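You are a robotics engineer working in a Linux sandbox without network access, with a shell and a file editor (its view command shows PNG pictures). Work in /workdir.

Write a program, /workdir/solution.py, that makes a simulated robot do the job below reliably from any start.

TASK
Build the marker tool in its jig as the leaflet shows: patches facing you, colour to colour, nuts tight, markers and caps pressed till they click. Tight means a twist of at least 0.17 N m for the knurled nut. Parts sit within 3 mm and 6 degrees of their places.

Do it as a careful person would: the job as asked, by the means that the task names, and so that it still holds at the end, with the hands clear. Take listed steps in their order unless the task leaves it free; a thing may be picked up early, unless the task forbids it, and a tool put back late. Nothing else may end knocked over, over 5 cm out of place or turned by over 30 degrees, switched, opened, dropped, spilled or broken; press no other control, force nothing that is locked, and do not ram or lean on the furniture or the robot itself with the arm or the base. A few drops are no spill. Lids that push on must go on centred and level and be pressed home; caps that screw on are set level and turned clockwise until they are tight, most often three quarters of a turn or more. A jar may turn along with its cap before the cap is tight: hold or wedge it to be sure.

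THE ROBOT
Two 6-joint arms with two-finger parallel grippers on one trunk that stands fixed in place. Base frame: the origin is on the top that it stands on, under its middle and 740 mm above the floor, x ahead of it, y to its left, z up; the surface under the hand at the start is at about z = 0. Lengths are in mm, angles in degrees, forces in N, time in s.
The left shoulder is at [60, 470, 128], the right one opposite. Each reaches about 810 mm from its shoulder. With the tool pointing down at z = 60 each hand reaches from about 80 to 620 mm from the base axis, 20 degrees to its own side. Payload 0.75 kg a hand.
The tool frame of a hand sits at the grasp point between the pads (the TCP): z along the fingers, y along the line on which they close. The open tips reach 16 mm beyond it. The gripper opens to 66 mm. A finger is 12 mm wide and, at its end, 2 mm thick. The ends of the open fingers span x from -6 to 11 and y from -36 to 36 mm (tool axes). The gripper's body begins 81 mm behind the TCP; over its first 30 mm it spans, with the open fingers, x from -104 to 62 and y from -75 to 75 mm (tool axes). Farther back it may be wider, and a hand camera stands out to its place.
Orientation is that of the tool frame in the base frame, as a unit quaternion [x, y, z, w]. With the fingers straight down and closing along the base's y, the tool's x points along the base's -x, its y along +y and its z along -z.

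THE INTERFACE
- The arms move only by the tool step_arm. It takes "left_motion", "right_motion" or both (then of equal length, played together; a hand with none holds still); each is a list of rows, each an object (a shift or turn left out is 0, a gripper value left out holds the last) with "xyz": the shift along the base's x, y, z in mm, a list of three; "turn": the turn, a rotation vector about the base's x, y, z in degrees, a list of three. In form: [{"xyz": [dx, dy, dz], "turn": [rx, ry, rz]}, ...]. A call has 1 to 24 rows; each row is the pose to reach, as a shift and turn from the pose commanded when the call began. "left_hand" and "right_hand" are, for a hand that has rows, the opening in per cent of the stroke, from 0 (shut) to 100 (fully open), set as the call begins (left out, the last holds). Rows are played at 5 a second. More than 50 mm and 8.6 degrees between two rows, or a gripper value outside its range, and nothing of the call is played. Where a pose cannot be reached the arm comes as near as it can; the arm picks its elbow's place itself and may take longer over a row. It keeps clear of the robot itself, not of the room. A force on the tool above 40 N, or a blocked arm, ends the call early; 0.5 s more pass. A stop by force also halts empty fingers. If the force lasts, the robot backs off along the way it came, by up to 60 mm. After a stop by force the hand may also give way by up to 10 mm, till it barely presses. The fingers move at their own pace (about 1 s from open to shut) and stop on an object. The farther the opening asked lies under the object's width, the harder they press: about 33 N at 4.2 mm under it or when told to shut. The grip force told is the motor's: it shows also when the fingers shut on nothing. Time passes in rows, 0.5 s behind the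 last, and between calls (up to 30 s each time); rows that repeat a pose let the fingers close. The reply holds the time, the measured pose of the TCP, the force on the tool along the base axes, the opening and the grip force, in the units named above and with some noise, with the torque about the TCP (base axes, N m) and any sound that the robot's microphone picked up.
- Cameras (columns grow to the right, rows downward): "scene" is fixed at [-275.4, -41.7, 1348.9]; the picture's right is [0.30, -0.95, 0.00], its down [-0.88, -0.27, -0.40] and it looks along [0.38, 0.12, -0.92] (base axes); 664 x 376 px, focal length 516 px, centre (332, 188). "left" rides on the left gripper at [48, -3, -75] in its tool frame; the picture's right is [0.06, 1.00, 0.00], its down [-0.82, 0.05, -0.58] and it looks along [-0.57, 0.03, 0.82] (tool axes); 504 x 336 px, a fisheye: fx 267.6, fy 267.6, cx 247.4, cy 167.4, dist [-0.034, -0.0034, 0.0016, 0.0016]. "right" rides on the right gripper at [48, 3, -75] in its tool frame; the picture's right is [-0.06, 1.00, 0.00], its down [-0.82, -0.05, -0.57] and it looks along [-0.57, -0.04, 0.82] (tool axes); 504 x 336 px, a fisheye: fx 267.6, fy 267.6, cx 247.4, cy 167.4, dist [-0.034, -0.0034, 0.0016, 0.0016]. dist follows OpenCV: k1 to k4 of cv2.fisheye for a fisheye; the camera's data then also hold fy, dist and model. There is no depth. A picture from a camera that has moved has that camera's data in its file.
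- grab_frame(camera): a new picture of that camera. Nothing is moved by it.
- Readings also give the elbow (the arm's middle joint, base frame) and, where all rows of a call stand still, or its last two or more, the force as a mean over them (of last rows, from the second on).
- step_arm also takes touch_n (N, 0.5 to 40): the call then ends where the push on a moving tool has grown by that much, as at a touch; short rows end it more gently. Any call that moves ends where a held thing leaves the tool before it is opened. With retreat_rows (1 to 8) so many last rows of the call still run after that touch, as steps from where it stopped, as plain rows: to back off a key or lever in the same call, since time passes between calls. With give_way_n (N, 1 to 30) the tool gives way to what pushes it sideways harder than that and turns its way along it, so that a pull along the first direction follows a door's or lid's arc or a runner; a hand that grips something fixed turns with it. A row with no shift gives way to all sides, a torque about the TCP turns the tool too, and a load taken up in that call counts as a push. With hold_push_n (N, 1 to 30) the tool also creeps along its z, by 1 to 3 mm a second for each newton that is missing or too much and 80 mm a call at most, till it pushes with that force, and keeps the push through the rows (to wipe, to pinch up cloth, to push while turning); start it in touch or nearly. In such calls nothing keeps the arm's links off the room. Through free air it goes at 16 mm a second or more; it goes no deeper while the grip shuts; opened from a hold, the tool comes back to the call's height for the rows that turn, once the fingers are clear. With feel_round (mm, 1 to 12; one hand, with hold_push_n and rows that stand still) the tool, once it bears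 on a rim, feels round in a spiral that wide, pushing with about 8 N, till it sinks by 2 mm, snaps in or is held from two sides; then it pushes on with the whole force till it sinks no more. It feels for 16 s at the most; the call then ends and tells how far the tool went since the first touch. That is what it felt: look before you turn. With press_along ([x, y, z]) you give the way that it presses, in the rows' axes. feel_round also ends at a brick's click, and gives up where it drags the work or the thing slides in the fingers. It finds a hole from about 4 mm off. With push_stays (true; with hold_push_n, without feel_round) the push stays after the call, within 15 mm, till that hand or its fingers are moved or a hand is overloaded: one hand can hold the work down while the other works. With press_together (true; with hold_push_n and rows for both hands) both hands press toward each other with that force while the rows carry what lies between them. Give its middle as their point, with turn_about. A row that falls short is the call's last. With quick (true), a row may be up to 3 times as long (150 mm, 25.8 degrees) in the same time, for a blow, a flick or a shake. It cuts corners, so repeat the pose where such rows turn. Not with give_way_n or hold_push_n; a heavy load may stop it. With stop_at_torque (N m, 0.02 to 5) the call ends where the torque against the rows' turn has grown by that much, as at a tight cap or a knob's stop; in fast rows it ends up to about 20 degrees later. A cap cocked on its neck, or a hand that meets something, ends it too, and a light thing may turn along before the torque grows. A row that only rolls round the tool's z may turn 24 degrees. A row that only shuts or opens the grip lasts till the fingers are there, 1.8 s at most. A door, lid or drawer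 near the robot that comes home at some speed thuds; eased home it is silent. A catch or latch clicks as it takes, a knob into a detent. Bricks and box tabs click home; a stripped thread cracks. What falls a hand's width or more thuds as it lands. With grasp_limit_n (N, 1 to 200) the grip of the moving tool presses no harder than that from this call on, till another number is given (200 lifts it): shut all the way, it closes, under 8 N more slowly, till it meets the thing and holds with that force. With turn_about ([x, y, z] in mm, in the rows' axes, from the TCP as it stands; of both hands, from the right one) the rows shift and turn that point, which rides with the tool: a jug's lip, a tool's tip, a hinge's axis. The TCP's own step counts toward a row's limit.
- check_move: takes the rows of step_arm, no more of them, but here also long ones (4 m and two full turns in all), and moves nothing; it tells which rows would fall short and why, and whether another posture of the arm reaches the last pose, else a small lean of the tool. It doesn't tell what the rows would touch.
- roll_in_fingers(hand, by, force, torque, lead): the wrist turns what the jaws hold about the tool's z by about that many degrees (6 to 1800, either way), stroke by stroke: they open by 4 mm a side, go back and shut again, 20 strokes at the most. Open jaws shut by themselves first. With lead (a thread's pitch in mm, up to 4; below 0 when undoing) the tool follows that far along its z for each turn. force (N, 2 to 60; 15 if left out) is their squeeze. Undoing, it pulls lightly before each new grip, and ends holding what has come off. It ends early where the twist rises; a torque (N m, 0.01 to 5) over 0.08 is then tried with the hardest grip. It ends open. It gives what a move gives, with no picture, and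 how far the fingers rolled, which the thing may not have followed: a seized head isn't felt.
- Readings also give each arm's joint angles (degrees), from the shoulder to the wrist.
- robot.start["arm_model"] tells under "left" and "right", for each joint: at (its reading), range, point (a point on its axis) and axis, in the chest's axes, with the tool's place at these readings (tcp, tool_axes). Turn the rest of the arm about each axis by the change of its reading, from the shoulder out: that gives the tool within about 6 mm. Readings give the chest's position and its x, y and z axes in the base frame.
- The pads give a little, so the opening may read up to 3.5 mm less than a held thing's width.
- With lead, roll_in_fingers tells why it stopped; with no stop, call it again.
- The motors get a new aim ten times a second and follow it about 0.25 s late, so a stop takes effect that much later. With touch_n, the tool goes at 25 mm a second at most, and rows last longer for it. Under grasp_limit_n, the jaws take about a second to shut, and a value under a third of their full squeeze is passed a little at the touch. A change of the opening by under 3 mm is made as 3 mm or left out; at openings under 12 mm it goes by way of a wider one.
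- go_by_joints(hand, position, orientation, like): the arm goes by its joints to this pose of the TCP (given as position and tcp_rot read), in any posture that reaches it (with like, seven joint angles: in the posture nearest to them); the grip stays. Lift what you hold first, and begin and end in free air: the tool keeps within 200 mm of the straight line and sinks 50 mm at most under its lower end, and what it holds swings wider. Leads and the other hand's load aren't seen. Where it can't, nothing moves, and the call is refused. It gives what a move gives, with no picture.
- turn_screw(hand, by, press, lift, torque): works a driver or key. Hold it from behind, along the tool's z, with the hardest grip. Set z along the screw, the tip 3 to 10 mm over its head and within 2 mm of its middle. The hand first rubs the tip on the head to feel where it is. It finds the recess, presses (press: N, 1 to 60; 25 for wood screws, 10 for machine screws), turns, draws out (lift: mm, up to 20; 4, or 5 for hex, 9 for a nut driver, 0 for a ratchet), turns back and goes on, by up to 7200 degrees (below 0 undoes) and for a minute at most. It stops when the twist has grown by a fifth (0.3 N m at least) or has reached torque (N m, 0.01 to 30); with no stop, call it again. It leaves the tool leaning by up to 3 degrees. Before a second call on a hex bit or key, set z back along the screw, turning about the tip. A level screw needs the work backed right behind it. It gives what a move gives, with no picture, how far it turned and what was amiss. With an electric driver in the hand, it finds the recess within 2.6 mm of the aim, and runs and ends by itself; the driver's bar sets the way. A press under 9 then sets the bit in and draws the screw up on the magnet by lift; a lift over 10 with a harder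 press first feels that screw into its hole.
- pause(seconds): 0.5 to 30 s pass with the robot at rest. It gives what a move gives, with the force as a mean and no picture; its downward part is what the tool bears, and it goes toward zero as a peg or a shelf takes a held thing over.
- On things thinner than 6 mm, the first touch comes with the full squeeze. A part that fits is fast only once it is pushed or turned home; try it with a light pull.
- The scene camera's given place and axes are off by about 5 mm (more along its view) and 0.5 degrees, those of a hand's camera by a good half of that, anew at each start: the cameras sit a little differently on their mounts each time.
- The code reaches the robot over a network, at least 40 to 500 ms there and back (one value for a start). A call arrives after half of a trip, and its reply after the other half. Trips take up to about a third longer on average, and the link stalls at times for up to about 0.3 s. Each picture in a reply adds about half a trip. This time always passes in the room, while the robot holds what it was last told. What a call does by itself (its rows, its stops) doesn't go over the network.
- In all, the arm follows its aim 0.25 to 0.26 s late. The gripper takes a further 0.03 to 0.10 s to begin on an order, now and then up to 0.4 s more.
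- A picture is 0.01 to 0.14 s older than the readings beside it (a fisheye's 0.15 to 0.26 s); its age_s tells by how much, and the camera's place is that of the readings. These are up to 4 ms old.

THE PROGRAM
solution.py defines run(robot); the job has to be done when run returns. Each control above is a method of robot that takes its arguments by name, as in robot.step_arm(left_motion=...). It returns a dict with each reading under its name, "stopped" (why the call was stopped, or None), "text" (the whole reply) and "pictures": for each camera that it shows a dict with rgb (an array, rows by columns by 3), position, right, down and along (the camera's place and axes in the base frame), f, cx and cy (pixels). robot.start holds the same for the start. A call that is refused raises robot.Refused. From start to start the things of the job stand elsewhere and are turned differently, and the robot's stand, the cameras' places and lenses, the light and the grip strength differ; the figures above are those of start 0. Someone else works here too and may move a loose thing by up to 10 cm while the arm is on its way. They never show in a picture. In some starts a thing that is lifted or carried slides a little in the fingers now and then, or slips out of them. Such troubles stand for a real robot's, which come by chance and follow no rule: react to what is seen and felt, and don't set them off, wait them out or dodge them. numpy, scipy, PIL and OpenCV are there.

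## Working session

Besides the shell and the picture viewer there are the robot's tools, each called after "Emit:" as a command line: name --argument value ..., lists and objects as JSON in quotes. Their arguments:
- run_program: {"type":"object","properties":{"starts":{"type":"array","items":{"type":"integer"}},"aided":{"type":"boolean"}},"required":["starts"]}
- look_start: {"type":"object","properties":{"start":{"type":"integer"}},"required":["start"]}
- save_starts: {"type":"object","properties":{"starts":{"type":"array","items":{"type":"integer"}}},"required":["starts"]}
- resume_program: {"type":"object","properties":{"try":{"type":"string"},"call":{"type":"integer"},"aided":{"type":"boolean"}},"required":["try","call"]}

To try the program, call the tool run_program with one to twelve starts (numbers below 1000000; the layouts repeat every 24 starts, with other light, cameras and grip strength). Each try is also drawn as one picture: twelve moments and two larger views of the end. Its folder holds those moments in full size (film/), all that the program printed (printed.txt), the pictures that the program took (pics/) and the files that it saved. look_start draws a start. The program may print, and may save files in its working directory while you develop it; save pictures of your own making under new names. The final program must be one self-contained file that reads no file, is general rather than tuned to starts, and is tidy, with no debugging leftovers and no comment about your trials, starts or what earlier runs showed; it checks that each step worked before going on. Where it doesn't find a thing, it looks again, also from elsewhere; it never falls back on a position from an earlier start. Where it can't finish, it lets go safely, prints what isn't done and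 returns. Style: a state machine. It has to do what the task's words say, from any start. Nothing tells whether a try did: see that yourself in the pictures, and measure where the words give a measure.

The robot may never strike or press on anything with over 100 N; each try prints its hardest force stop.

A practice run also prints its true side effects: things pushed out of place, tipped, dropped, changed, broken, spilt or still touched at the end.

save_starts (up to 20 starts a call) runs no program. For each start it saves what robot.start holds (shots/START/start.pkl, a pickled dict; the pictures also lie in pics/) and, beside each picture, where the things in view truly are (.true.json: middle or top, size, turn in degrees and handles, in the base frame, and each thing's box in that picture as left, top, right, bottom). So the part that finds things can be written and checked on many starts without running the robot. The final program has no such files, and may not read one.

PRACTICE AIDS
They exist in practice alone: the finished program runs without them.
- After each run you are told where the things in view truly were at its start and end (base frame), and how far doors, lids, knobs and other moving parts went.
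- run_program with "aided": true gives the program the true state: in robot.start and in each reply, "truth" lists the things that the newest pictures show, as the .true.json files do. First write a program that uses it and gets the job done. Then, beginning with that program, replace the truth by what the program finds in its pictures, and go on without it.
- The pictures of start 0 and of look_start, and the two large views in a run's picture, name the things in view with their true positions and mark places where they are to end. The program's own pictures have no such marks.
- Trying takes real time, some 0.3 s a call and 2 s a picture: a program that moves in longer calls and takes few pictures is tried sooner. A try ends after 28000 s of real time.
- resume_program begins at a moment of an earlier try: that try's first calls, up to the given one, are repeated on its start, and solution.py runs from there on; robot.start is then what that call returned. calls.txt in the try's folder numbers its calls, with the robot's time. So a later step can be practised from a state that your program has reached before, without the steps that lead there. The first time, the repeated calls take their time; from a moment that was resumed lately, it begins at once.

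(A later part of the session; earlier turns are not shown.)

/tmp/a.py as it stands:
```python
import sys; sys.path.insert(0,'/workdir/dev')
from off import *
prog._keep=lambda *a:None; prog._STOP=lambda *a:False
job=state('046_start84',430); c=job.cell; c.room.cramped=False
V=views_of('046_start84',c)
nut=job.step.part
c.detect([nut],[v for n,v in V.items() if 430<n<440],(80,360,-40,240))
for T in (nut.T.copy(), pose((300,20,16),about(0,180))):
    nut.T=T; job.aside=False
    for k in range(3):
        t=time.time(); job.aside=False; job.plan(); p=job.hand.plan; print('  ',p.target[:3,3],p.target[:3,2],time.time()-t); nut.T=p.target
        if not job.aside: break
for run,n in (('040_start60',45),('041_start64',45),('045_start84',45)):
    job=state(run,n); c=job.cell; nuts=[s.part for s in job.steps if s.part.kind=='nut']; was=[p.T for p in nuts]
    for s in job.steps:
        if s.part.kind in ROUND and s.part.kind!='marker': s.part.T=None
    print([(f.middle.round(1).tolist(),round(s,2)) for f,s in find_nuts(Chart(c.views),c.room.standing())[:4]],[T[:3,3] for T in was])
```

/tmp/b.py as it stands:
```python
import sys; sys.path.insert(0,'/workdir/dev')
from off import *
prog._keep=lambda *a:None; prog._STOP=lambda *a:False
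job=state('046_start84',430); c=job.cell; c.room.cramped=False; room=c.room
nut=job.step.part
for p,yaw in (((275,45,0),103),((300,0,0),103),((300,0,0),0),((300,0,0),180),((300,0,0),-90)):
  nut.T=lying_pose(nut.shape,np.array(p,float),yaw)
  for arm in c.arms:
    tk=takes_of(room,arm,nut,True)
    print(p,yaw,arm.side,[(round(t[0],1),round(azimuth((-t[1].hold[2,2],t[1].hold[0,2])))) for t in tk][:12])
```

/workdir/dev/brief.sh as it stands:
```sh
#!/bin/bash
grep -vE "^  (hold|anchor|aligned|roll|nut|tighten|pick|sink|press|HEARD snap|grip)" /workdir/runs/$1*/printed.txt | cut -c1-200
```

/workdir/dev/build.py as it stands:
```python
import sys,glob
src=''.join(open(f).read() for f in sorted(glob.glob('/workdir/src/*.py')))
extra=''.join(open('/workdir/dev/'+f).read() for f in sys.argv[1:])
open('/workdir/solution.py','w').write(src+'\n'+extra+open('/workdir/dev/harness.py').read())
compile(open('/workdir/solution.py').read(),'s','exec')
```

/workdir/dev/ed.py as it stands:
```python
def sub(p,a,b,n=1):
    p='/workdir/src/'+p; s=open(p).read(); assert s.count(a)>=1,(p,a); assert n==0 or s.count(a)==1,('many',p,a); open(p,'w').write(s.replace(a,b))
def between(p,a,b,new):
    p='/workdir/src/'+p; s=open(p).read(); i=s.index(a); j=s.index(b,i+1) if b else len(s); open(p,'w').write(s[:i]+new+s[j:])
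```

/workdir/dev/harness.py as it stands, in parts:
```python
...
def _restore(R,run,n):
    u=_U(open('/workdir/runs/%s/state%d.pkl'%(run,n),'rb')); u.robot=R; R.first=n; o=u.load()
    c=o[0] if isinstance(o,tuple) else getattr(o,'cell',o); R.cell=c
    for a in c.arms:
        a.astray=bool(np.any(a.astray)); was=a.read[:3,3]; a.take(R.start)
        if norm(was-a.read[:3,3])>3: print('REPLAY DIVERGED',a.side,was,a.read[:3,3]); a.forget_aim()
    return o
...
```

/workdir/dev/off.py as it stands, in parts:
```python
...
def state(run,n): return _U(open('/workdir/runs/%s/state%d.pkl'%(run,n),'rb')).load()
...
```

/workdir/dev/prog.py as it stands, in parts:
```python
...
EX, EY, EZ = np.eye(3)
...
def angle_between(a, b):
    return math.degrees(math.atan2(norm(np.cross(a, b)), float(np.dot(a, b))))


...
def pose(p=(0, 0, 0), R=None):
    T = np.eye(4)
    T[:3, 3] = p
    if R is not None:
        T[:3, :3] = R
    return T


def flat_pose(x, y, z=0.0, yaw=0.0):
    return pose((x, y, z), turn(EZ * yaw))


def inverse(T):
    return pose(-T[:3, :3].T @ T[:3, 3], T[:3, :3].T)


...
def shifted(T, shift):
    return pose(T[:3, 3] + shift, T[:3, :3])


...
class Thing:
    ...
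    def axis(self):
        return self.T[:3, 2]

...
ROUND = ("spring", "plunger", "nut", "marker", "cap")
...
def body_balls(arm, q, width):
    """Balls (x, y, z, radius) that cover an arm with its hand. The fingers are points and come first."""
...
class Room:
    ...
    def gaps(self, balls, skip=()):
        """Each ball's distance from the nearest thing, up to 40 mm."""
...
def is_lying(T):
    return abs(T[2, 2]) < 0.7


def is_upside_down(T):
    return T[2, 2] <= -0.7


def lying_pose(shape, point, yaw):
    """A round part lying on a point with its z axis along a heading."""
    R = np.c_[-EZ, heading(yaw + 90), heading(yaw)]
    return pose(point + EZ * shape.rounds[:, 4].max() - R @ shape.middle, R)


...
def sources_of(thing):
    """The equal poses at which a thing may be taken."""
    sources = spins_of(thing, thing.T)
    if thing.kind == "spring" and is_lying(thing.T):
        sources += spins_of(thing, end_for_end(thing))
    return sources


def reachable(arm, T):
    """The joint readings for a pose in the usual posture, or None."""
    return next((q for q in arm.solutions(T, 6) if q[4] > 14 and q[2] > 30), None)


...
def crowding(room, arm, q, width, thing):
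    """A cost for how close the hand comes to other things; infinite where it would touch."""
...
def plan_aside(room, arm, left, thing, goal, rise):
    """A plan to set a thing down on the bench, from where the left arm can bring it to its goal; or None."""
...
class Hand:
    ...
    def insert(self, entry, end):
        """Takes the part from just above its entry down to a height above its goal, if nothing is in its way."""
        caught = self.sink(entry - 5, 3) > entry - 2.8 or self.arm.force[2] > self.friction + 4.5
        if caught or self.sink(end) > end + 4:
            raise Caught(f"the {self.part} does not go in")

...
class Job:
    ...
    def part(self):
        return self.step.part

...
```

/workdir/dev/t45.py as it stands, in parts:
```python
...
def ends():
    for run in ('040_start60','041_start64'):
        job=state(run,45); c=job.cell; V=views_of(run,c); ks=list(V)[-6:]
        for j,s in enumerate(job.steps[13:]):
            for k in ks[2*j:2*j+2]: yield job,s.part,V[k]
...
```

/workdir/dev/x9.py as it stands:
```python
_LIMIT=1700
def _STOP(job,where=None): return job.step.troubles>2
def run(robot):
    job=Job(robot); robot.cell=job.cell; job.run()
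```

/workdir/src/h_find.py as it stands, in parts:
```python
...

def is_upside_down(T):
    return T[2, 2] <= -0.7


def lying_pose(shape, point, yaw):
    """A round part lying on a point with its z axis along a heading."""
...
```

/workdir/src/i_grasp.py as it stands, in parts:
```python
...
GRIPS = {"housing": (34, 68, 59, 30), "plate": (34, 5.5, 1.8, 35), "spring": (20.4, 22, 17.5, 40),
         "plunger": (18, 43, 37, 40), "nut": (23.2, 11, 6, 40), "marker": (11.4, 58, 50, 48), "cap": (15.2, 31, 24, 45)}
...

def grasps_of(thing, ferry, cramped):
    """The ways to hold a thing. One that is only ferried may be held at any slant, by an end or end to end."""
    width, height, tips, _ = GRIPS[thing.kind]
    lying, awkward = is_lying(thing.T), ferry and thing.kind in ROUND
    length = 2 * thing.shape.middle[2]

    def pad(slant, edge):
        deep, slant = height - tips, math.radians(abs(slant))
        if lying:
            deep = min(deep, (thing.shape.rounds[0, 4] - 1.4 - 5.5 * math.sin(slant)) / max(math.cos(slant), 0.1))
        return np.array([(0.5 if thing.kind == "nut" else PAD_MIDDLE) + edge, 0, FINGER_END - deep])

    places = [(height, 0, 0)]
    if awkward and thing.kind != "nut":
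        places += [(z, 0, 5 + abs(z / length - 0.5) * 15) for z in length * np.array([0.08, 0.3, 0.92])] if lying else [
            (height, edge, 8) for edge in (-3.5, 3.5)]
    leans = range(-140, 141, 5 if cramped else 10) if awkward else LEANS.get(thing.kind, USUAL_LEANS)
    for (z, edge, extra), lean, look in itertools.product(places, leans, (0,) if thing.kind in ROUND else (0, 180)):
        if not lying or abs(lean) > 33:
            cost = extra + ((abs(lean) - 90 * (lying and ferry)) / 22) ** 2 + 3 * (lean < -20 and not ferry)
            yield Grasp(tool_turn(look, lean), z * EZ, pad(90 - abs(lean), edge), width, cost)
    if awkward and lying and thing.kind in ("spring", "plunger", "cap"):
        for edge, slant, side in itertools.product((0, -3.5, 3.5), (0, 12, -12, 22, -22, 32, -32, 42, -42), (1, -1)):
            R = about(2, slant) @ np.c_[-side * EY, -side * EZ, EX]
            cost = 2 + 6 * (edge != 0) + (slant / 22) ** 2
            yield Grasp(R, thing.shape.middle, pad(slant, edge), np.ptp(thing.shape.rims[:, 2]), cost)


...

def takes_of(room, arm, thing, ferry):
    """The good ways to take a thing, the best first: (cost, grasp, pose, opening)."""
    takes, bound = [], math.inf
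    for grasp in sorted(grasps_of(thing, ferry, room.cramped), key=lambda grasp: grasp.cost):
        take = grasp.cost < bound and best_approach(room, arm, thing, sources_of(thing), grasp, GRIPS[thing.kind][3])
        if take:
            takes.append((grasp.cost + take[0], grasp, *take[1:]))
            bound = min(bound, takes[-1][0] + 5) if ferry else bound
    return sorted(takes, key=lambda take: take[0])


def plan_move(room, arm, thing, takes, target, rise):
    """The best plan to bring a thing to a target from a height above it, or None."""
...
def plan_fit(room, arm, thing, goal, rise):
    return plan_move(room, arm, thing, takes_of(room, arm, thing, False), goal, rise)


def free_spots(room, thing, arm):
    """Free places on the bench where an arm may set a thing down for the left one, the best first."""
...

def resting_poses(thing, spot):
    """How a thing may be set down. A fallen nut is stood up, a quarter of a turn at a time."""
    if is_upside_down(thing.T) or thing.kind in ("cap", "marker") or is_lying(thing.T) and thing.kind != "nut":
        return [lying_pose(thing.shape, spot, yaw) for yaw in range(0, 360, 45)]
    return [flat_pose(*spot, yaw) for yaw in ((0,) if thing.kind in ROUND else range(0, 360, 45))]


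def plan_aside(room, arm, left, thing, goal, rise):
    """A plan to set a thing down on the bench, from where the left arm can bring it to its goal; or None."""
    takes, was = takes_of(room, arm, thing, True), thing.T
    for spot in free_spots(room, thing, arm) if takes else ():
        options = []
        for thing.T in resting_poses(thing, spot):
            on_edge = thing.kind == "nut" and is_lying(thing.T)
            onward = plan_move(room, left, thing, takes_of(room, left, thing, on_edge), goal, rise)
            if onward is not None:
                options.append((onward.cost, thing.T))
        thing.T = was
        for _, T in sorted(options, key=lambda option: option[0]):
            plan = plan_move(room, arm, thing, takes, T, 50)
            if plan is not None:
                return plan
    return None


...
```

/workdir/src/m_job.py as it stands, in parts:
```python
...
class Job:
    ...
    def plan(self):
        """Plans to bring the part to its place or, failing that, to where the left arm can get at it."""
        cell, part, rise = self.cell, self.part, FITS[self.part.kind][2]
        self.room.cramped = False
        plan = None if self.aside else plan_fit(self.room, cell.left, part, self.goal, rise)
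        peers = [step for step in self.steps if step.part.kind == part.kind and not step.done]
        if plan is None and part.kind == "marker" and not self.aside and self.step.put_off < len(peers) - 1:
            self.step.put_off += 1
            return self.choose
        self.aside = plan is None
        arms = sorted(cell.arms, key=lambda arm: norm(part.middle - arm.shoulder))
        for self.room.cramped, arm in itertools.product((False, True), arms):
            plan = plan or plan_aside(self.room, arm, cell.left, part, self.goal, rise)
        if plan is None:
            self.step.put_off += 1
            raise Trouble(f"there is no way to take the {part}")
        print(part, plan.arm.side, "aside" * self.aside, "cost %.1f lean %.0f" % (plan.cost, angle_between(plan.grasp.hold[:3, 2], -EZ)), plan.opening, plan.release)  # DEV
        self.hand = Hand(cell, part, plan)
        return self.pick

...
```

```bash
cd /workdir; cat > /tmp/e.py <<'E'
import sys; sys.path.insert(0,'/workdir/dev')
from ed import *
sub('i_grasp.py','''            cost = extra + ((abs(lean) - 90 * (lying and ferry)) / 22) ** 2''','''            cost = extra + ((abs(lean) - best_lean) / 22) ** 2''')
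sub('i_grasp.py','''    for (z, edge, extra), lean, look in''','''    best_lean = (angle_between(thing.axis, EZ) + 90 * is_laid_down(thing)) / 2 if awkward else 0
    for (z, edge, extra), lean, look in''')
sub('i_grasp.py','''def grasps_of(''','''def is_laid_down(thing):
    """Whether a ferried thing is set down on its side. A fallen nut is stood up, a quarter of a turn at a time."""
    return is_upside_down(thing.T) or thing.kind in ("cap", "marker") or is_lying(thing.T) and thing.kind != "nut"


def grasps_of(''')
sub('i_grasp.py','''    """How a thing may be set down. A fallen nut is stood up, a quarter of a turn at a time."""
    if is_upside_down(thing.T) or thing.kind in ("cap", "marker") or is_lying(thing.T) and thing.kind != "nut":
''','''    if is_laid_down(thing):
''')
E
python3 /tmp/e.py; python3 /tmp/a.py
```

```text
Traceback (most recent call last):
  File "/tmp/a.py", line 11, in <module>
    t=time.time(); job.aside=False; job.plan(); p=job.hand.plan; print('  ',p.target[:3,3],p.target[:3,2],time.time()-t); nut.T=p.target
                                    ~~~~~~~~^^
  File "/workdir/dev/prog.py", line 2233, in plan
    raise Trouble(f"there is no way to take the {part}")
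prog.Trouble: there is no way to take the nut
```

```bash
cd /workdir; cat >> /tmp/b.py <<'E'
  for arm in c.arms:
    pl=plan_aside(room,arm,c.left,nut,job.goal,40); print('   ',arm.side,pl and (pl.cost,pl.target[:3,3]))
E
python3 /tmp/b.py 2>&1 | sed 's/np.float64//g'
```

```text
(275, 45, 0) 103 left [((8.8), 90), ((10.6), -100), ((11.0), -90), ((13.0), -110)]
(275, 45, 0) 103 right [((9.1), -100), ((9.9), -90), ((10.0), 90), ((11.6), -110), ((17.8), -120)]
    left None
    right None
(300, 0, 0) 103 left [((4.9), 70), ((5.0), 60), ((7.4), -80), ((12.3), -90)]
(300, 0, 0) 103 right [((6.5), -80), ((10.8), -90)]
    left None
    right None
(300, 0, 0) 0 left [((12.8), -110), ((13.3), 100), ((13.5), 110), ((18.2), -120), ((19.4), 120)]
(300, 0, 0) 0 right [((12.7), -110), ((13.2), 100), ((13.4), 110), ((18.1), -120), ((19.3), 120)]
    left None
    right None
(300, 0, 0) 180 left [((5.7), 70), ((6.3), -70), ((7.1), 60), ((7.1), -80), ((8.2), -60)]
(300, 0, 0) 180 right [((5.6), 70), ((6.2), -70), ((6.9), 60), ((7.1), -80), ((8.1), -60)]
    left None
    right None
(300, 0, 0) -90 left [((10.0), 100), ((10.0), 90), ((12.3), 110), ((12.4), -110), ((17.2), -120)]
(300, 0, 0) -90 right [((8.9), 90), ((9.5), 100)]
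    left None
    right None
```

```bash
cd /workdir; cat > /tmp/c.py <<'E'
import sys; sys.path.insert(0,'/workdir/dev')
from off import *
job=state('046_start84',430); c=job.cell; c.room.cramped=False; room=c.room
nut=job.step.part; arm=c.left
nut.T=lying_pose(nut.shape,np.array((300,0,0),float),180)
for g in sorted(grasps_of(nut,True,False),key=lambda g:g.cost)[:8]:
    for T in sources_of(nut):
        tool=T@inverse(g.hold); q=reachable(arm,tool)
        if q is not None:
            b=body_balls(arm,q,43); i=(b[:,2]-b[:,3]).argmin(); gp=room.gaps(b,[nut])
            print(round(g.cost,1),tool[:3,2],tool[:3,0],q.round(0),b[i],gp.min(),b[gp.argmin()],crowding(room,arm,q,43,nut))
        else: print(round(g.cost,1),tool[:3,2],None)
E
python3 /tmp/c.py 2>&1 | sed 's/np.float64//g'
```

```text
0.1 [ 0.64 -0.    0.77] None
0.1 [ 0.64 -0.   -0.77] [-0.77  0.   -0.64] [ 79.  36.  86. -49.  57. 104.] [293.7  -23.5    2.61   0.  ] 1.0924471468549442 [220.7   60.    84.95  19.  ] inf
0.1 [ 0.77 -0.    0.64] None
0.1 [ 0.77 -0.   -0.64] [-0.64  0.   -0.77] [ 82.  38.  88. -61.  60. 115.] [295.37 -23.5    2.18   0.  ] 1.059639118198902 [209.17  60.    70.59  19.  ] inf
0.1 [ 0.77 -0.   -0.64] [ 0.64 -0.    0.77] [ 82.  38.  88. -61.  60. -65.] [150.24   0.    22.13  29.  ] 1.0487786405754491 [204.67  60.    65.23  19.  ] inf
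0.1 [ 0.77 -0.    0.64] None
0.1 [ 0.64 -0.   -0.77] [ 0.77 -0.    0.64] [ 79.  36.  86. -49.  57. -76.] [297.92 -23.5    6.15   0.  ] 1.074512830487592 [215.34  60.    80.45  19.  ] inf
0.1 [ 0.64 -0.    0.77] None
0.5 [ 0.5  -0.    0.87] None
0.5 [ 0.5  -0.   -0.87] [-0.87  0.   -0.5 ] [ 75.  35.  83. -37.  57.  92.] [292.14 -23.5    3.33   0.  ] 4.734031206035109 [234.54  60.    97.09  19.  ] 4.6081350028830474
0.5 [ 0.5  -0.   -0.87] [ 0.87 -0.    0.5 ] [ 75.  35.  83. -37.  57. -88.] [296.9  -23.5    6.08   0.  ] 3.0646871050739435 [228.48  60.    93.59  19.  ] 5.75522972285585
0.5 [ 0.5  -0.    0.87] None
1.3 [ 0.34 -0.    0.94] None
1.3 [ 0.34  0.   -0.94] [-0.94  0.   -0.34] [ 72.  36.  79. -24.  59.  80.] [290.72 -23.5    4.3    0.  ] 6.346116892106511 [287.2  -26.11   9.4    0.  ] 2.954132000739403
1.3 [ 0.34  0.   -0.94] [ 0.94 -0.    0.34] [ 72.  36.  79. -24.  59. -99.] [295.89 -23.5    6.18   0.  ] 6.424148543498993 [304.08 -35.24  37.89   0.  ] 3.467997468130017
1.3 [ 0.34 -0.    0.94] None
```

```bash
cd /workdir; cat > /tmp/e.py <<'E'
import sys; sys.path.insert(0,'/workdir/dev')
from ed import *
between('i_grasp.py','def is_laid_down','def grasps_of','')
sub('i_grasp.py','''def grasps_of(thing, ferry, cramped):
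    """The ways to hold a thing. One that is only ferried may be held at any slant, by an end or end to end."""
    width, height, tips, _ = GRIPS[thing.kind]
    lying, awkward = is_lying(thing.T), ferry and thing.kind in ROUND
''','''def grasps_of(thing, tilt, cramped):
    """The ways to hold a thing. One that is only ferried, to rest at a tilt, may be held at any slant or by its ends."""
    width, height, tips, _ = GRIPS[thing.kind]
    lying, awkward = is_lying(thing.T), tilt is not None and thing.kind in ROUND
''')
sub('i_grasp.py','+ 90 * is_laid_down(thing)) / 2','+ tilt) / 2')
sub('i_grasp.py','3 * (lean < -20 and not ferry)','3 * (lean < -20 and tilt is None)')
sub('i_grasp.py','def takes_of(room, arm, thing, ferry):','def takes_of(room, arm, thing, tilt=None):')
sub('i_grasp.py','grasps_of(thing, ferry, room.cramped)','grasps_of(thing, tilt, room.cramped)')
sub('i_grasp.py','bound = min(bound, takes[-1][0] + 5) if ferry else bound','bound = bound if tilt is None else min(bound, takes[-1][0] + 5)')
sub('i_grasp.py','takes_of(room, arm, thing, False)','takes_of(room, arm, thing)')
between('i_grasp.py','def resting_poses','        thing.T = was','''def resting_tilts(thing):
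    """How a ferried thing may be set down. A fallen nut is stood up, a quarter of a turn at a time."""
    if thing.kind == "nut" and is_lying(thing.T):
        return 0, 90
    return (90,) if thing.axis[2] < 0.7 or thing.kind in ("cap", "marker") else (0,)


def resting_poses(thing, spot, tilt):
    if tilt:
        return [lying_pose(thing.shape, spot, yaw) for yaw in range(0, 360, 45)]
    return [flat_pose(*spot, yaw) for yaw in ((0,) if thing.kind in ROUND else range(0, 360, 45))]


def plan_aside(room, arm, left, thing, goal, rise, tilt):
    """A plan to set a thing down on the bench, from where the left arm can bring it on; or None."""
    takes, was = takes_of(room, arm, thing, tilt), thing.T
    for spot in free_spots(room, thing, arm) if takes else ():
        options = []
        for thing.T in resting_poses(thing, spot, tilt):
            if thing.kind == "nut" and tilt:
                onward = plan_move(room, left, thing, takes_of(room, left, thing, 0), pose(spot), 50)
            else:
                onward = plan_fit(room, left, thing, goal, rise)
            if onward is not None:
                options.append((onward.cost, thing.T))
''')
sub('h_find.py','''

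def is_upside_down(T):
    return T[2, 2] <= -0.7
''','')
sub('m_job.py','''        for self.room.cramped, arm in itertools.product((False, True), arms):
            plan = plan or plan_aside(self.room, arm, cell.left, part, self.goal, rise)''','''        for self.room.cramped, tilt, arm in itertools.product((False, True), resting_tilts(part), arms):
            plan = plan or plan_aside(self.room, arm, cell.left, part, self.goal, rise, tilt)''')
E
python3 /tmp/e.py; python3 /tmp/a.py
```

```text
nut left aside cost 6.5 lean 100 43.2 43.2
   [374.34 394.34  11.91] [0.71 0.71 0.  ] 12.571247577667236
nut left aside cost 6.8 lean 50 43.2 43.2
   [380. 400.   0.] [0. 0. 1.] 1.0748562812805176
nut left  cost 4.0 lean 0 43.2 43.2
   [222.36  97.7  100.  ] [0. 0. 1.] 0.3038156032562256
nut left aside cost 10.1 lean 140 43.2 43.2
   [374.34 394.34  11.91] [0.71 0.71 0.  ] 6.080273628234863
nut left aside cost 6.8 lean 50 43.2 43.2
   [380. 400.   0.] [0. 0. 1.] 0.8541181087493896
nut left  cost 4.0 lean 0 43.2 43.2
   [222.36  97.7  100.  ] [0. 0. 1.] 0.25219011306762695
[([433.5, -105.5, 5.4], np.float64(0.94)), ([493.2, -151.3, 5.8], np.float64(0.94)), ([418.9, 8.9, 6.5], np.float64(0.0)), ([375.6, 276.3, 8.0], np.float64(0.0))] [array([ 433.44, -105.51,   -2.41]), array([ 493.22, -151.29,   -2.25])]
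[([343.5, 79.4, 8.0], np.float64(0.95)), ([243.8, 79.3, 8.1], np.float64(0.94)), ([505.2, 569.9, 16.3], np.float64(0.0))] [array([343.5 ,  79.39,   0.08]), array([243.8 ,  79.31,   0.08])]
[([432.0, -104.9, 7.4], np.float64(0.94)), ([491.8, -150.6, 6.8], np.float64(0.94)), ([388.5, 551.4, 5.3], np.float64(0.0)), ([418.6, 10.8, 7.6], np.float64(0.0))] [array([ 432.03, -104.89,   -0.54]), array([ 491.74, -150.66,   -1.21])]
```

```bash
cd /workdir; cat > dev/x10.py <<'E'
_LIMIT=1500
def _STOP(job,where=None): return job.step.troubles>5
def run(robot):
    job=_restore(robot,'046_start84',430)
    for s in job.steps:
        if s.done and s.part.T is not None: s.part.T=shifted(s.part.T,(0.2,1.2,0))
    job.run(job.choose)
E
python3 dev/build.py x10.py
```

```text
(no output)
```

Emit:
resume_program --try "046_start84" --call 430 --aided true

```text
start 84: the program ran to its end; ended at 1143 s after 241 calls; force stops 1, the hardest at 45 N; side effects: head marker orange is still touched; picture: runs/047_start84/film.png
truly, at the start (base frame, mm): tool housing middle [334.0, 108.0, 49.0], turned -87.0 degrees; retaining plate middle [251.0, 372.0, 21.0], turned -95.0 degrees; coil spring middle [181.0, 501.0, 15.0], turned -14.0 degrees; orange plunger middle [416.0, 8.0, 25.0], turned -58.0 degrees; coil spring middle [228.0, 206.0, 25.0], turned -110.0 degrees; purple plunger middle [374.0, 276.0, 25.0], turned 12.0 degrees; coil spring middle [314.0, 228.0, 15.0], turned -117.0 degrees; teal plunger middle [388.0, 552.0, 25.0], turned -152.0 degrees; orange marker middle [324.0, -116.0, 69.0], turned 93.0 degrees; orange marker cap middle [298.0, -175.0, 16.0], turned -88.0 degrees; purple marker middle [326.0, -168.0, 69.0], turned 93.0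 degrees; purple marker cap middle [417.0, 80.0, 8.0], turned 29.0 degrees; teal marker middle [321.0, -64.0, 69.0], turned 93.0 degrees; teal marker cap middle [117.0, -127.0, 8.0], turned 169.0 degrees; knurled nut middle [430.0, -106.0, 8.0], turned 143.0 degrees; knurled nut middle [489.0, -152.0, 8.0], turned -85.0 degrees
truly, at the end (base frame, mm): tool housing middle [220.0, 165.0, 59.0], turned -90.0 degrees; retaining plate middle [251.0, 372.0, 21.0], turned -95.0 degrees; orange plunger middle [218.0, 206.0, 102.0], turned -54.0 degrees; purple plunger middle [219.0, 165.0, 81.0], turned -46.0 degrees; teal plunger middle [220.0, 135.0, 81.0], turned -180.0 degrees; orange marker middle [222.0, 196.0, 171.0], turned 44.0 degrees; orange marker cap middle [295.0, -175.0, 16.0], turned -177.0 degrees; purple marker middle [219.0, 165.0, 127.0], turned -15.0 degrees; purple marker cap middle [417.0, 80.0, 8.0], turned 29.0 degrees; teal marker middle [220.0, 135.0, 127.0], turned 90.0 degrees; teal marker cap middle [117.0, -127.0, 8.0], turned 169.0 degrees; knurled nut middle [220.0, 99.0, 108.0], turned 141.0 degrees; knurled nut middle [76.0, -2.0, 8.0], turned -101.0 degrees; peg board middle [220.0, 375.0, 10.0], turned -95.0 degrees; contour slice middle [275.0, -360.0, 31.0], turned -91.0 degrees; contour slice middle [385.0, -360.0, 43.0], turned -89.0 degrees
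0.11] [-1.04 -0.86  0.11] 0.15 4.48
  aligned [-0.02 -0.22 42.98] [ 0.09 -0.18 -0.11]
  sink 35 [-0.53 -4.1  40.46 -0.93 -0.06  0.01] [-0.6 -2.1 10.7] None
trouble: the orange marker does not go in
  hold [ 0.06 -0.31 -0.23  0.45 -0.07 -0.21] 0.53 10.4
  anchor [-1.05 -0.64  0.1 ] [ 1.03 -1.19  0.26] 0.21 4.13
  hold [ 0.21 -0.36 -0.3   0.49  0.07 -0.23] 0.53 10.4
  anchor [-1.34 -0.54  0.14] [-1.34 -0.54  0.14] 0.19 4.59
  aligned [-0.16 -0.52 43.13] [-0.12  0.01 -0.05]
  sink 35 [ 0.12 -3.93 40.23 -0.86 -0.23  0.32] [ 1.9 -2.7 14.4] None
trouble: the orange marker does not go in
  hold [ 0.03 -0.42 -0.17  0.54 -0.06 -0.26] 0.51 10.4
  anchor [-1.27 -0.51  0.06] [-1.27 -0.51  0.06] 0.17 4.24
  hold [ 0.22 -0.46 -0.28  0.58  0.05 -0.27] 0.53 10.4
  anchor [-1.03 -0.57  0.04] [-1.02 -0.57  0.04] 0.19 4.35
  aligned [-0.03  0.37 42.87] [0.16 0.02 0.2 ]
  sink 35 [ 1.16 -3.02 39.99 -0.81 -0.39  0.37] [ 0.4 -1.5 11.9] None
trouble: the orange marker does not go in
  hold [ 0.03 -0.46 -0.18  0.57 -0.05 -0.27] 0.52 10.4
  anchor [-1.11 -0.62  0.11] [ 0.64 -1.25  0.19] 0.23 4.34
  hold [ 0.13 -0.45 -0.22  0.57  0.05 -0.27] 0.52 10.4
  anchor [-1.3  -0.64  0.12] [-1.29 -0.64  0.12] 0.19 4.58
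  aligned [-0.1  -0.28 43.52] [-0.    0.14 -0.08]
  sink 35 [ 0.   -4.73 40.26 -1.17 -0.08  0.24] [ 2.8 -2.5 13.5] None
trouble: the orange marker does not go in
  hold [-0.01 -0.45 -0.24  0.57 -0.09 -0.27] 0.53 10.4
  anchor [-1.29 -0.72  0.16] [ 0.46 -1.15  0.18] 0.23 4.56
  hold [ 0.25 -0.42 -0.31  0.54  0.06 -0.25] 0.53 10.4
  anchor [-1.13 -0.66  0.13] [-1.12 -0.66  0.13] 0.18 4.56
  aligned [ 0.72 -0.25 43.21] [-0.13 -0.06  0.13]
  sink 35 [-0.7  -4.72 39.6  -1.04  0.16 -0.26] [ 2.  -2.4 11.6] None
trouble: the orange marker does not go in
  hold [ 0.   -0.47 -0.19  0.59 -0.07 -0.28] 0.51 10.4
  anchor [-1.13 -0.75  0.1 ] [ 1.01 -1.02 -0.07] 0.27 4.38
  hold [ 0.31 -0.43 -0.31  0.59  0.15 -0.27] 0.52 10.4
  anchor [-1.34 -0.67  0.25] [-0.04 -1.14  0.34] 0.22 4.9
  aligned [ 0.37  0.01 43.09] [-0.04 -0.1  -0.02]
  sink 35 [ 1.02 -3.08 39.81 -0.83 -0.21  0.49] [ 1.1 -1.1 11.7] None
trouble: the orange marker does not go in
  hold [-0.03 -0.46 -0.17  0.58 -0.08 -0.28] 0.54 10.4
  anchor [-1.   -0.58  0.14] [-0.99 -0.58  0.14] 0.15 4.41
  hold [ 0.14 -0.45 -0.2   0.59  0.02 -0.27] 0.51 10.4
  anchor [-1.02 -0.65  0.05] [ 0.13 -1.33  0.11] 0.22 4.91
  aligned [-0.22 -0.2  42.81] [-0.04  0.15 -0.17]
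not done: orange marker, teal cap, purple cap, orange cap
real 275 s cpu 12 s
```

```bash
cd /workdir; head -70 runs/047_start84/printed.txt | cut -c1-170
```

```text
REPLAY DIVERGED left [196.4  64.  188.8] [200.4  59.1 204.7]
[430 t=0] nut
  found nut [142.75 -16.12   9.02]
[440 t=798] nut
nut left  cost 4.2 lean 0 43.2 43.2
  pick nut [-0.58 -1.26 -0.01 -0.06 -0.07 -0.  ] 0.75
  pick nut [-0.02  0.06 -0.19  0.09  0.16 -0.  ] 0.74
  grip 22.7 [ 0.06  0.34 -0.32 -0.06 -0.06 -0.04]
  hold [-0.34 -0.04  0.53  0.53  0.62  0.01] 0.67 22.7
  hold [-0.23  0.06  0.49  0.28  0.94  0.01] 0.63 22.7
  anchor [-0.47 -1.19  0.04] [-0.41 -1.2   0.03] 0.0 3.81
  hold [-0.3   0.11  0.61  0.33  0.84  0.01] 0.64 22.7
  anchor [-0.44 -1.35  0.2 ] [-0.42 -1.37  0.19] 0.0 4.14
  aligned [ 0.03  0.17 11.67] [ 0.08  0.03 -0.01]
  sink 4.5 [ 0.06 -0.34  5.93  0.09 -0.14  0.11] [ 1.6 -3.  13.6] None
  hold [-0.11  0.02  0.65  0.43  1.51  0.02] 0.62 22.7
  anchor [-0.6  -1.42  0.15] [-0.57 -1.45  0.13] 0.0 4.14
  on stud [ 0.12 -0.08  5.93]
  roll -159 [-2.7  5.3  7.4] [-0.11  0.02  0.06] 
  nut [ 0.47  0.92  6.38 -0.53 -1.17  0.11] 0.6 [-1.04 -0.4  20.48]
  roll -160 [-0.9  1.3  0. ] [-0.13 -0.11  0.05] 
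  nut [ 0.09  0.61  5.37 -0.72 -1.27 -0.  ] 0.65 [-0.2  -0.17 22.32]
  roll -160 [-1.6  1.9  0.5] [ 0.08 -0.01  0.05] 
  nut [ 0.41  0.53  4.29 -0.65 -1.18  0.  ] 0.62 [-0.33  0.09 24.33]
  roll -160 [ 0.   0.4 -1.1] [-0.03 -0.13  0.01] 
  nut [ 0.34  0.54  3.61 -0.73 -1.15 -0.  ] 0.62 [-0.14  0.17 22.39]
  roll -160 [-1.4  2.7  0.1] [ 0.08 -0.04  0.06] 
  nut [ 0.41  0.8   2.7  -0.55 -1.24 -0.  ] 0.61 [-0.21 -0.09 23.81]
  roll -160 [-0.5  0.6  0.5] [ 0.16 -0.05  0.06] 
  nut [-0.13  0.54  1.7  -0.76 -1.23 -0.  ] 0.63 [ 0.16 -0.52 22.98]
  roll -160 [ 0.4  0.3 -0.3] [0.   0.06 0.08] 
  nut [ 0.21  0.91  0.58 -0.53 -1.33  0.  ] 0.62 [ 0.03 -0.59 23.38]
  roll -4 [-0.8  0.   1.8] [ 0.05 -0.06 -0.02] stopped in row 11 (left hand): the torque grew by the amount asked; th
  nut [ 0.56  0.26  0.87  0.55 -0.22  0.  ] 0.63 [-1.23  0.92 22.44]
  tighten -0.1
  tighten -0.03
  tighten 0.04
  tighten 0.18
  tighten 0.33
  tighten 0.49
  check [-0.46 -0.26 -0.48  0.02  0.1   0.  ] 0.6
[521 t=937] nut
teal marker left  cost 4.7 lean 15 31.4 31.4
  pick teal marker [ 0.06 -1.71 -0.35  0.07  0.01 -0.  ] 0.81
  pick teal marker [-0.09  0.23 -0.41  0.28  0.08  0.  ] 0.78
  grip 10.4 [ 1.69  0.89  0.79 -0.13  0.29  0.  ]
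  hold [-0.77  0.32  0.47 -0.23 -0.49  0.07] 0.48 10.4
  hold [-0.55  0.2   0.62 -0.08 -0.43  0.03] 0.53 10.4
  anchor [-0.35 -1.    0.02] [-1.14 -1.33 -0.02] 0.61 4.78
  hold [-0.54  0.06  0.6   0.06 -0.31 -0.02] 0.48 10.4
  anchor [-0.23 -0.75  0.54] [-0.22 -0.76  0.54] 0.2 4.78
  aligned [-0.1  -0.24 42.72] [-0.37  0.07  0.1 ]
  sink 35 [ 0.14  0.21 35.2  -0.04  0.11  0.15] [0.9 0.  4.6] None
  sink 4 [-0.38  0.34  4.46  0.11 -0.07 -0.14] [ 0.9 -0.6  5.1] None
  sink -1 [-0.22 -0.48 -1.17  0.1  -0.11 -0.33] [-0.2 -1.5  4.8] None
  press 10 [-0.22 -0.38 -1.73 -0.1   0.22 -0.15] [-1.47  2.42 14.45] None
  HEARD snap
  press 16 [-0.52 -0.42 -3.03 -0.04  0.32 -0.06] [-0.73  1.31 18.73] None
  check [-1.48 -0.14 -1.19  0.03  0.35  0.  ] 0.51
[546 t=974] teal marker
purple marker left  cost 15.9 lean 55 23.4 31.4
  pick purple marker [-2.12 -0.59  0.56  0.03 -0.08 -0.01] 0.84
  pick purple marker [ 1.61 -0.85 -0.19 -0.05  0.05  0.  ] 0.8
  grip 10.2 [ 0.55  0.24  0.99 -0.15 -0.18 -0.15]
  hold [ 0.34  0.11  0.09 -0.01  0.21  0.01] 0.53 10.2
  hold [-0.4   0.38  0.89 -0.07 -0.27  0.11] 0.45 10.2
  anchor [-2.14 -1.7   1.28] [-2.14 -1.7   1.28] 0.0 4.31
  hold [-0.21  0.38  0.67 -0.08 -0.18  0.11] 0.45 10.2
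  anchor [-1.93 -1.43  1.09] [-1.93 -1.42  1.09] 0.0 4.31
  aligned [ 0.05  0.07 43.39] [ 0.33  0.29 -0.13]
```

View /workdir/runs/047_start84/film.png

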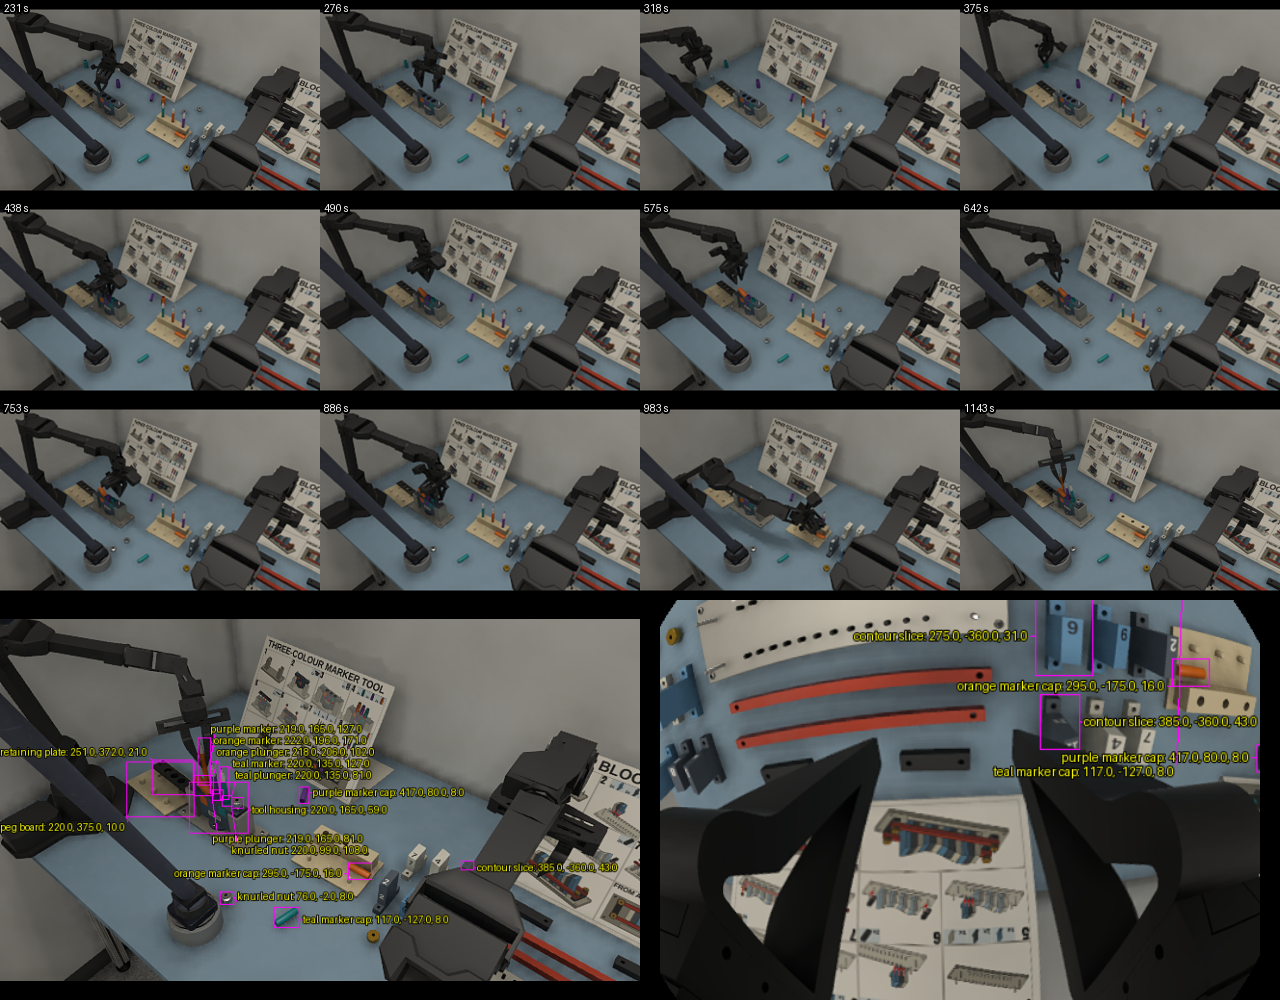

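```bash
cd /workdir
sed -i 's/troubles>2/troubles>3/' dev/x9.py; python3 dev/build.py x9.py
```

```text
(no output)
```

Emit:
run_program --starts '[108]' --aided true

```text
start 108: the program ran to its end; ended at 909 s after 573 calls; force stops 0; side effects: head nut is still touched; picture: runs/048_start108/film.png
truly, at the start (base frame, mm): tool housing middle [334.0, 108.0, 49.0], turned -87.0 degrees; retaining plate middle [251.0, 372.0, 21.0], turned -95.0 degrees; coil spring middle [181.0, 501.0, 15.0], turned -14.0 degrees; orange plunger middle [416.0, 8.0, 25.0], turned -58.0 degrees; coil spring middle [228.0, 206.0, 25.0], turned -110.0 degrees; purple plunger middle [374.0, 276.0, 25.0], turned 12.0 degrees; coil spring middle [314.0, 228.0, 15.0], turned -117.0 degrees; teal plunger middle [388.0, 552.0, 25.0], turned -152.0 degrees; orange marker middle [324.0, -116.0, 69.0], turned 93.0 degrees; orange marker cap middle [298.0, -175.0, 16.0], turned -88.0 degrees; purple marker middle [326.0, -168.0, 69.0], turned 93.0 degrees; purple marker cap middle [417.0, 80.0, 8.0], turned 29.0 degrees; teal marker middle [321.0, -64.0, 69.0], turned 93.0 degrees; teal marker cap middle [117.0, -127.0, 8.0], turned 169.0 degrees; knurled nut middle [430.0, -106.0, 8.0], turned 143.0 degrees; knurled nut middle [489.0, -152.0, 8.0], turned -85.0 degrees
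truly, at the end (base frame, mm): tool housing middle [220.0, 159.0, 65.0], turned -90.0 degrees; retaining plate middle [220.0, 163.0, 100.0], turned -89.0 degrees; orange plunger middle [220.0, 190.0, 84.0], turned -102.0 degrees; purple plunger middle [220.0, 161.0, 86.0], turned -43.0 degrees; teal plunger middle [221.0, 131.0, 88.0], turned -179.0 degrees; orange marker middle [324.0, -116.0, 69.0], turned 93.0 degrees; orange marker cap middle [298.0, -175.0, 16.0], turned -88.0 degrees; purple marker middle [326.0, -168.0, 69.0], turned 93.0 degrees; purple marker cap middle [417.0, 80.0, 8.0], turned 29.0 degrees; teal marker middle [321.0, -64.0, 69.0], turned 93.0 degrees; teal marker cap middle [117.0, -127.0, 8.0], turned 169.0 degrees; knurled nut middle [220.0, 229.0, 109.0], turned 129.0 degrees; knurled nut middle [220.0, 98.0, 126.0], turned -113.0 degrees; contour slice middle [275.0, -360.0, 31.0], turned -91.0 degrees; marker stand middle [294.0, -118.0, 20.0], turned -87.0 degrees; contour slice middle [385.0, -360.0, 43.0], turned -89.0 degrees
 -0.4  -1.46  0.02 -0.32 -0.  ] 0.51 21.3
  anchor [-0.54  0.24  0.01] [-0.56  0.23 -0.  ] 0.0 3.67
  hold [-1.36 -0.43 -1.49  0.41 -0.2  -0.  ] 0.52 21.3
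  anchor [-0.61  0.14  0.08] [-0.63  0.14  0.09] 0.0 3.67
  aligned [ 0.28  0.2  11.3 ] [ 0.01  0.04 -0.01]
  sink 4.5 [ 0.52 -1.49 10.38 -0.55 -0.22 -0.24] [ 0.9 -2.4 18.2] None
  hold [-1.32 -0.43 -1.08  0.51  0.83  0.02] 0.49 21.3
  anchor [-0.4   0.15  0.08] [-0.37  0.16  0.09] 0.0 3.67
  on stud [ 0.27 -1.47  9.98]
trouble: the nut does not go onto its stud
  hold [-3.11 -0.27  1.11  0.26  0.68 -0.  ] 0.56 21.3
  anchor [-0.6   0.52 -0.1 ] [-0.62  0.48 -0.13] 0.0 3.97
  hold [-1.42 -0.4  -0.93  0.53  0.88  0.02] 0.48 21.3
  anchor [-0.55  0.5  -0.01] [-0.56  0.51 -0.01] 0.0 3.97
  aligned [-0.05 -0.25 11.76] [-0.05 -0.01 -0.02]
  sink 4.5 [-0.03  0.63  8.33  0.28 -0.01  0.  ] [-0.9 -0.4 17.6] None
  hold [-0.81 -0.36 -0.69  0.13 -0.23 -0.  ] 0.5 21.3
  anchor [-0.56  0.19 -0.09] [-0.55  0.19 -0.08] 0.0 3.97
  on stud [0.   1.55 8.16]
trouble: the nut does not go onto its stud
  hold [-1.74 -0.48  0.11  0.38 -0.    0.  ] 0.63 21.3
  anchor [-0.64  0.53 -0.04] [-0.65  0.47 -0.07] 0.0 3.69
  hold [-1.03 -0.44 -0.7   0.39  0.26  0.01] 0.59 21.3
  anchor [-0.48  0.12 -0.12] [-0.49  0.12 -0.13] 0.0 3.69
  aligned [ 0.2  -0.23 11.26] [-0.26  0.09  0.31]
  sink 4.5 [ 1.06 -2.07  9.79 -0.49 -0.48  0.01] [ 0.2 -1.4 15.3] None
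  hold [-0.85 -0.36 -0.83  0.12 -0.37 -0.  ] 0.5 21.3
  anchor [-0.58  0.36  0.15] [-0.61  0.33  0.14] 0.0 3.69
  on stud [ 1.31 -2.89  9.66]
trouble: the nut does not go onto its stud
  hold [-1.45 -0.28  0.3   0.21  2.27 -0.01] 0.65 21.3
  anchor [-0.59  0.31 -0.09] [-0.61  0.28 -0.11] 0.0 3.54
  hold [-0.76 -0.41 -0.96  0.24 -0.39 -0.  ] 0.51 21.3
  anchor [-0.56  0.47 -0.08] [-0.58  0.43 -0.11] 0.0 3.54
  aligned [-0.19 -0.21 10.49] [ 0.07 -0.05 -0.01]
  sink 4.5 [-0.59  0.74  8.09 -0.18  0.03  0.  ] [ 0.2 -1.2 18.1] None
  hold [-0.7  -0.4  -0.9   0.24 -0.49 -0.  ] 0.49 21.3
  anchor [-0.45  0.28  0.11] [-0.5   0.29  0.12] 0.0 3.54
  on stud [-0.15  1.56  7.8 ]
trouble: the nut does not go onto its stud
  hold [-0.85 -0.43 -1.31  0.37 -0.9  -0.01] 0.54 21.3
  anchor [-0.62  0.6  -0.14] [-0.61  0.53 -0.19] 0.0 6.0
  hold [-0.46 -0.33 -1.54  0.31 -1.47 -0.02] 0.57 21.3
  anchor [-0.43  0.3   0.73] [-0.49  0.31  0.75] 0.08 6.0
  aligned [ 0.18  0.36 18.63] [ 0.05 -0.04  0.09]
not done: nut, teal marker, purple marker, orange marker, teal cap, purple cap, orange cap
real 647 s cpu 93 s
```

```bash
cd /workdir; dev/brief.sh 048; tail -n 48 runs/048_start108/printed.txt | head -16 | cut -c1-150; grep -n -E "grip|on stud" runs/048_start108/printed.txt | cut -c1-120
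```

```text
1082 810 [40 23 35 41 54 44 22 69 70 53 29 58 48 50 37 15 20 19 32 51] [0.06 0.09 0.09 0.02 0.02 0.03]
1494 1157 [53 38 41 62 66 68 35 84 94 75 54 89 65 69 49 24 38 31 52 70] [0.07 0.1  0.12 0.03 0.02 0.04]
[]
[45 t=70] housing
  inspect spring [231. 205.  25.] False 2 0.66
spring left aside cost 5.2 lean 10 40.4 40.4
[69 t=148] spring
housing left  cost 3.5 lean 0 54 54
  check [ 0.21 -0.27 -0.32 -0.03 -0.22  0.04] 0.67
[98 t=190] housing
  inspect spring [379.89 439.65  15.  ] False 2 0.71
spring left  cost 4.6 lean 0 40.4 40.4
  glints True
[126 t=237] spring
  inspect spring [315. 228.  15.] False 2 0.72
spring left  cost 5.0 lean 0 40.4 40.4
  glints True
[156 t=284] spring
  inspect spring [182. 500.  15.] False 2 0.63
spring left aside cost 17.6 lean 20 40.4 40.4
[176 t=328] spring
  inspect spring [360.49 159.64  15.  ] False 2 0.71
spring left  cost 4.6 lean 0 40.4 40.4
  glints True
[212 t=381] spring
teal plunger left  cost 7.2 lean 12 38 38
trouble: the teal plunger is not where it was
[215 t=387] teal plunger
  found teal plunger [388.85 552.84  26.02]
[221 t=396] teal plunger
teal plunger left  cost 7.1 lean 12 38 38
  check [ 0.01  0.08 -1.53  0.02 -0.01 -0.  ] 0.69
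[241 t=429] teal plunger
purple plunger left  cost 4.5 lean 0 38 38
trouble: the purple plunger does not go in
  check [ 0.47  0.59 -0.47 -0.1  -0.09 -0.  ] 0.52
[277 t=477] purple plunger
orange plunger left  cost 5.3 lean 12 38 38
trouble: the orange plunger does not go in
  check [-0.05  0.34 -1.44 -0.11 -0.09 -0.  ] 0.66
[313 t=525] orange plunger
plate left  cost 4.6 lean 0 54 54
  check [-0.35 -0.32 -0.43 -0.28 -0.52 -0.01] 0.72
[337 t=556] plate
nut right aside cost 3.7 lean 0 43.2 43.2
[357 t=591] nut
nut left  cost 4.2 lean 0 43.2 43.2
  on stud [ 0.72 -1.02  8.74]
trouble: the nut does not go onto its stud
  on stud [0.14 1.13 7.08]
  check [-0.96  0.03  0.95  0.09 -0.14  0.  ] 0.54
[470 t=776] nut
nut right aside cost 3.7 lean 0 43.2 43.2
[490 t=810] nut
nut left  cost 4.2 lean 0 43.2 43.2
  on stud [ 0.27 -1.47  9.98]
trouble: the nut does not go onto its stud
  on stud [0.   1.55 8.16]
trouble: the nut does not go onto its stud
  on stud [ 1.31 -2.89  9.66]
trouble: the nut does not go onto its stud
  on stud [-0.15  1.56  7.8 ]
trouble: the nut does not go onto its stud
not done: nut, teal marker, purple marker, orange marker, teal cap, purple cap, orange cap
real 647 s cpu 93 s
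  hold [-1.21 -0.33 -1.62 -0.07 -0.67 -0.  ] 0.38 21.3
  hold [-1.37 -0.4  -1.46  0.02 -0.32 -0.  ] 0.51 21.3
  anchor [-0.54  0.24  0.01] [-0.56  0.23 -0.  ] 0.0 3.67
  hold [-1.36 -0.43 -1.49  0.41 -0.2  -0.  ] 0.52 21.3
  anchor [-0.61  0.14  0.08] [-0.63  0.14  0.09] 0.0 3.67
  aligned [ 0.28  0.2  11.3 ] [ 0.01  0.04 -0.01]
  sink 4.5 [ 0.52 -1.49 10.38 -0.55 -0.22 -0.24] [ 0.9 -2.4 18.2] None
  hold [-1.32 -0.43 -1.08  0.51  0.83  0.02] 0.49 21.3
  anchor [-0.4   0.15  0.08] [-0.37  0.16  0.09] 0.0 3.67
  on stud [ 0.27 -1.47  9.98]
trouble: the nut does not go onto its stud
  hold [-3.11 -0.27  1.11  0.26  0.68 -0.  ] 0.56 21.3
  anchor [-0.6   0.52 -0.1 ] [-0.62  0.48 -0.13] 0.0 3.97
  hold [-1.42 -0.4  -0.93  0.53  0.88  0.02] 0.48 21.3
  anchor [-0.55  0.5  -0.01] [-0.56  0.51 -0.01] 0.0 3.97
  aligned [-0.05 -0.25 11.76] [-0.05 -0.01 -0.02]
9:  grip 19.6 [ 0.33 -0.26  1.09  0.11 -0.04  0.44]
17:  grip 33.4 [-0.86  1.26 -1.06 -0.28 -0.26  0.01]
32:  grip 19.0 [ 0.19 -0.2   0.22  0.1  -0.2   0.03]
47:  grip 19.6 [ 0.43 -0.18 -0.6  -0.06 -0.03 -0.14]
62:  grip 19.4 [-0.36 -0.44 -0.84  0.02 -0.15 -0.28]
71:  grip 18.8 [-2.14 -0.73 -1.1   0.17 -0.34  0.14]
91:  grip 16.7 [ 0.31  0.05 -0.63  0.11  0.1   0.18]
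105:  grip 16.5 [-0.4  -0.51 -0.9   0.45 -0.12 -0.51]
126:  grip 16.5 [-0.   -0.31 -0.53  0.13 -0.06  0.23]
147:  grip 32.9 [ 0.1  -0.01  0.88  0.02  0.03 -0.15]
161:  grip 22.6 [-0.92 -0.1   1.01 -0.11  0.17 -0.18]
169:  grip 21.3 [-0.51  0.75 -1.04  0.27 -0.11 -0.02]
179:  on stud [ 0.72 -1.02  8.74]
189:  on stud [0.14 1.13 7.08]
228:  grip 21.3 [-0.02 -0.06  0.71 -0.01 -0.25 -0.04]
236:  grip 22.4 [-0.64 -1.78 -0.47  0.04 -0.1  -0.09]
246:  on stud [ 0.27 -1.47  9.98]
256:  on stud [0.   1.55 8.16]
266:  on stud [ 1.31 -2.89  9.66]
276:  on stud [-0.15  1.56  7.8 ]
```

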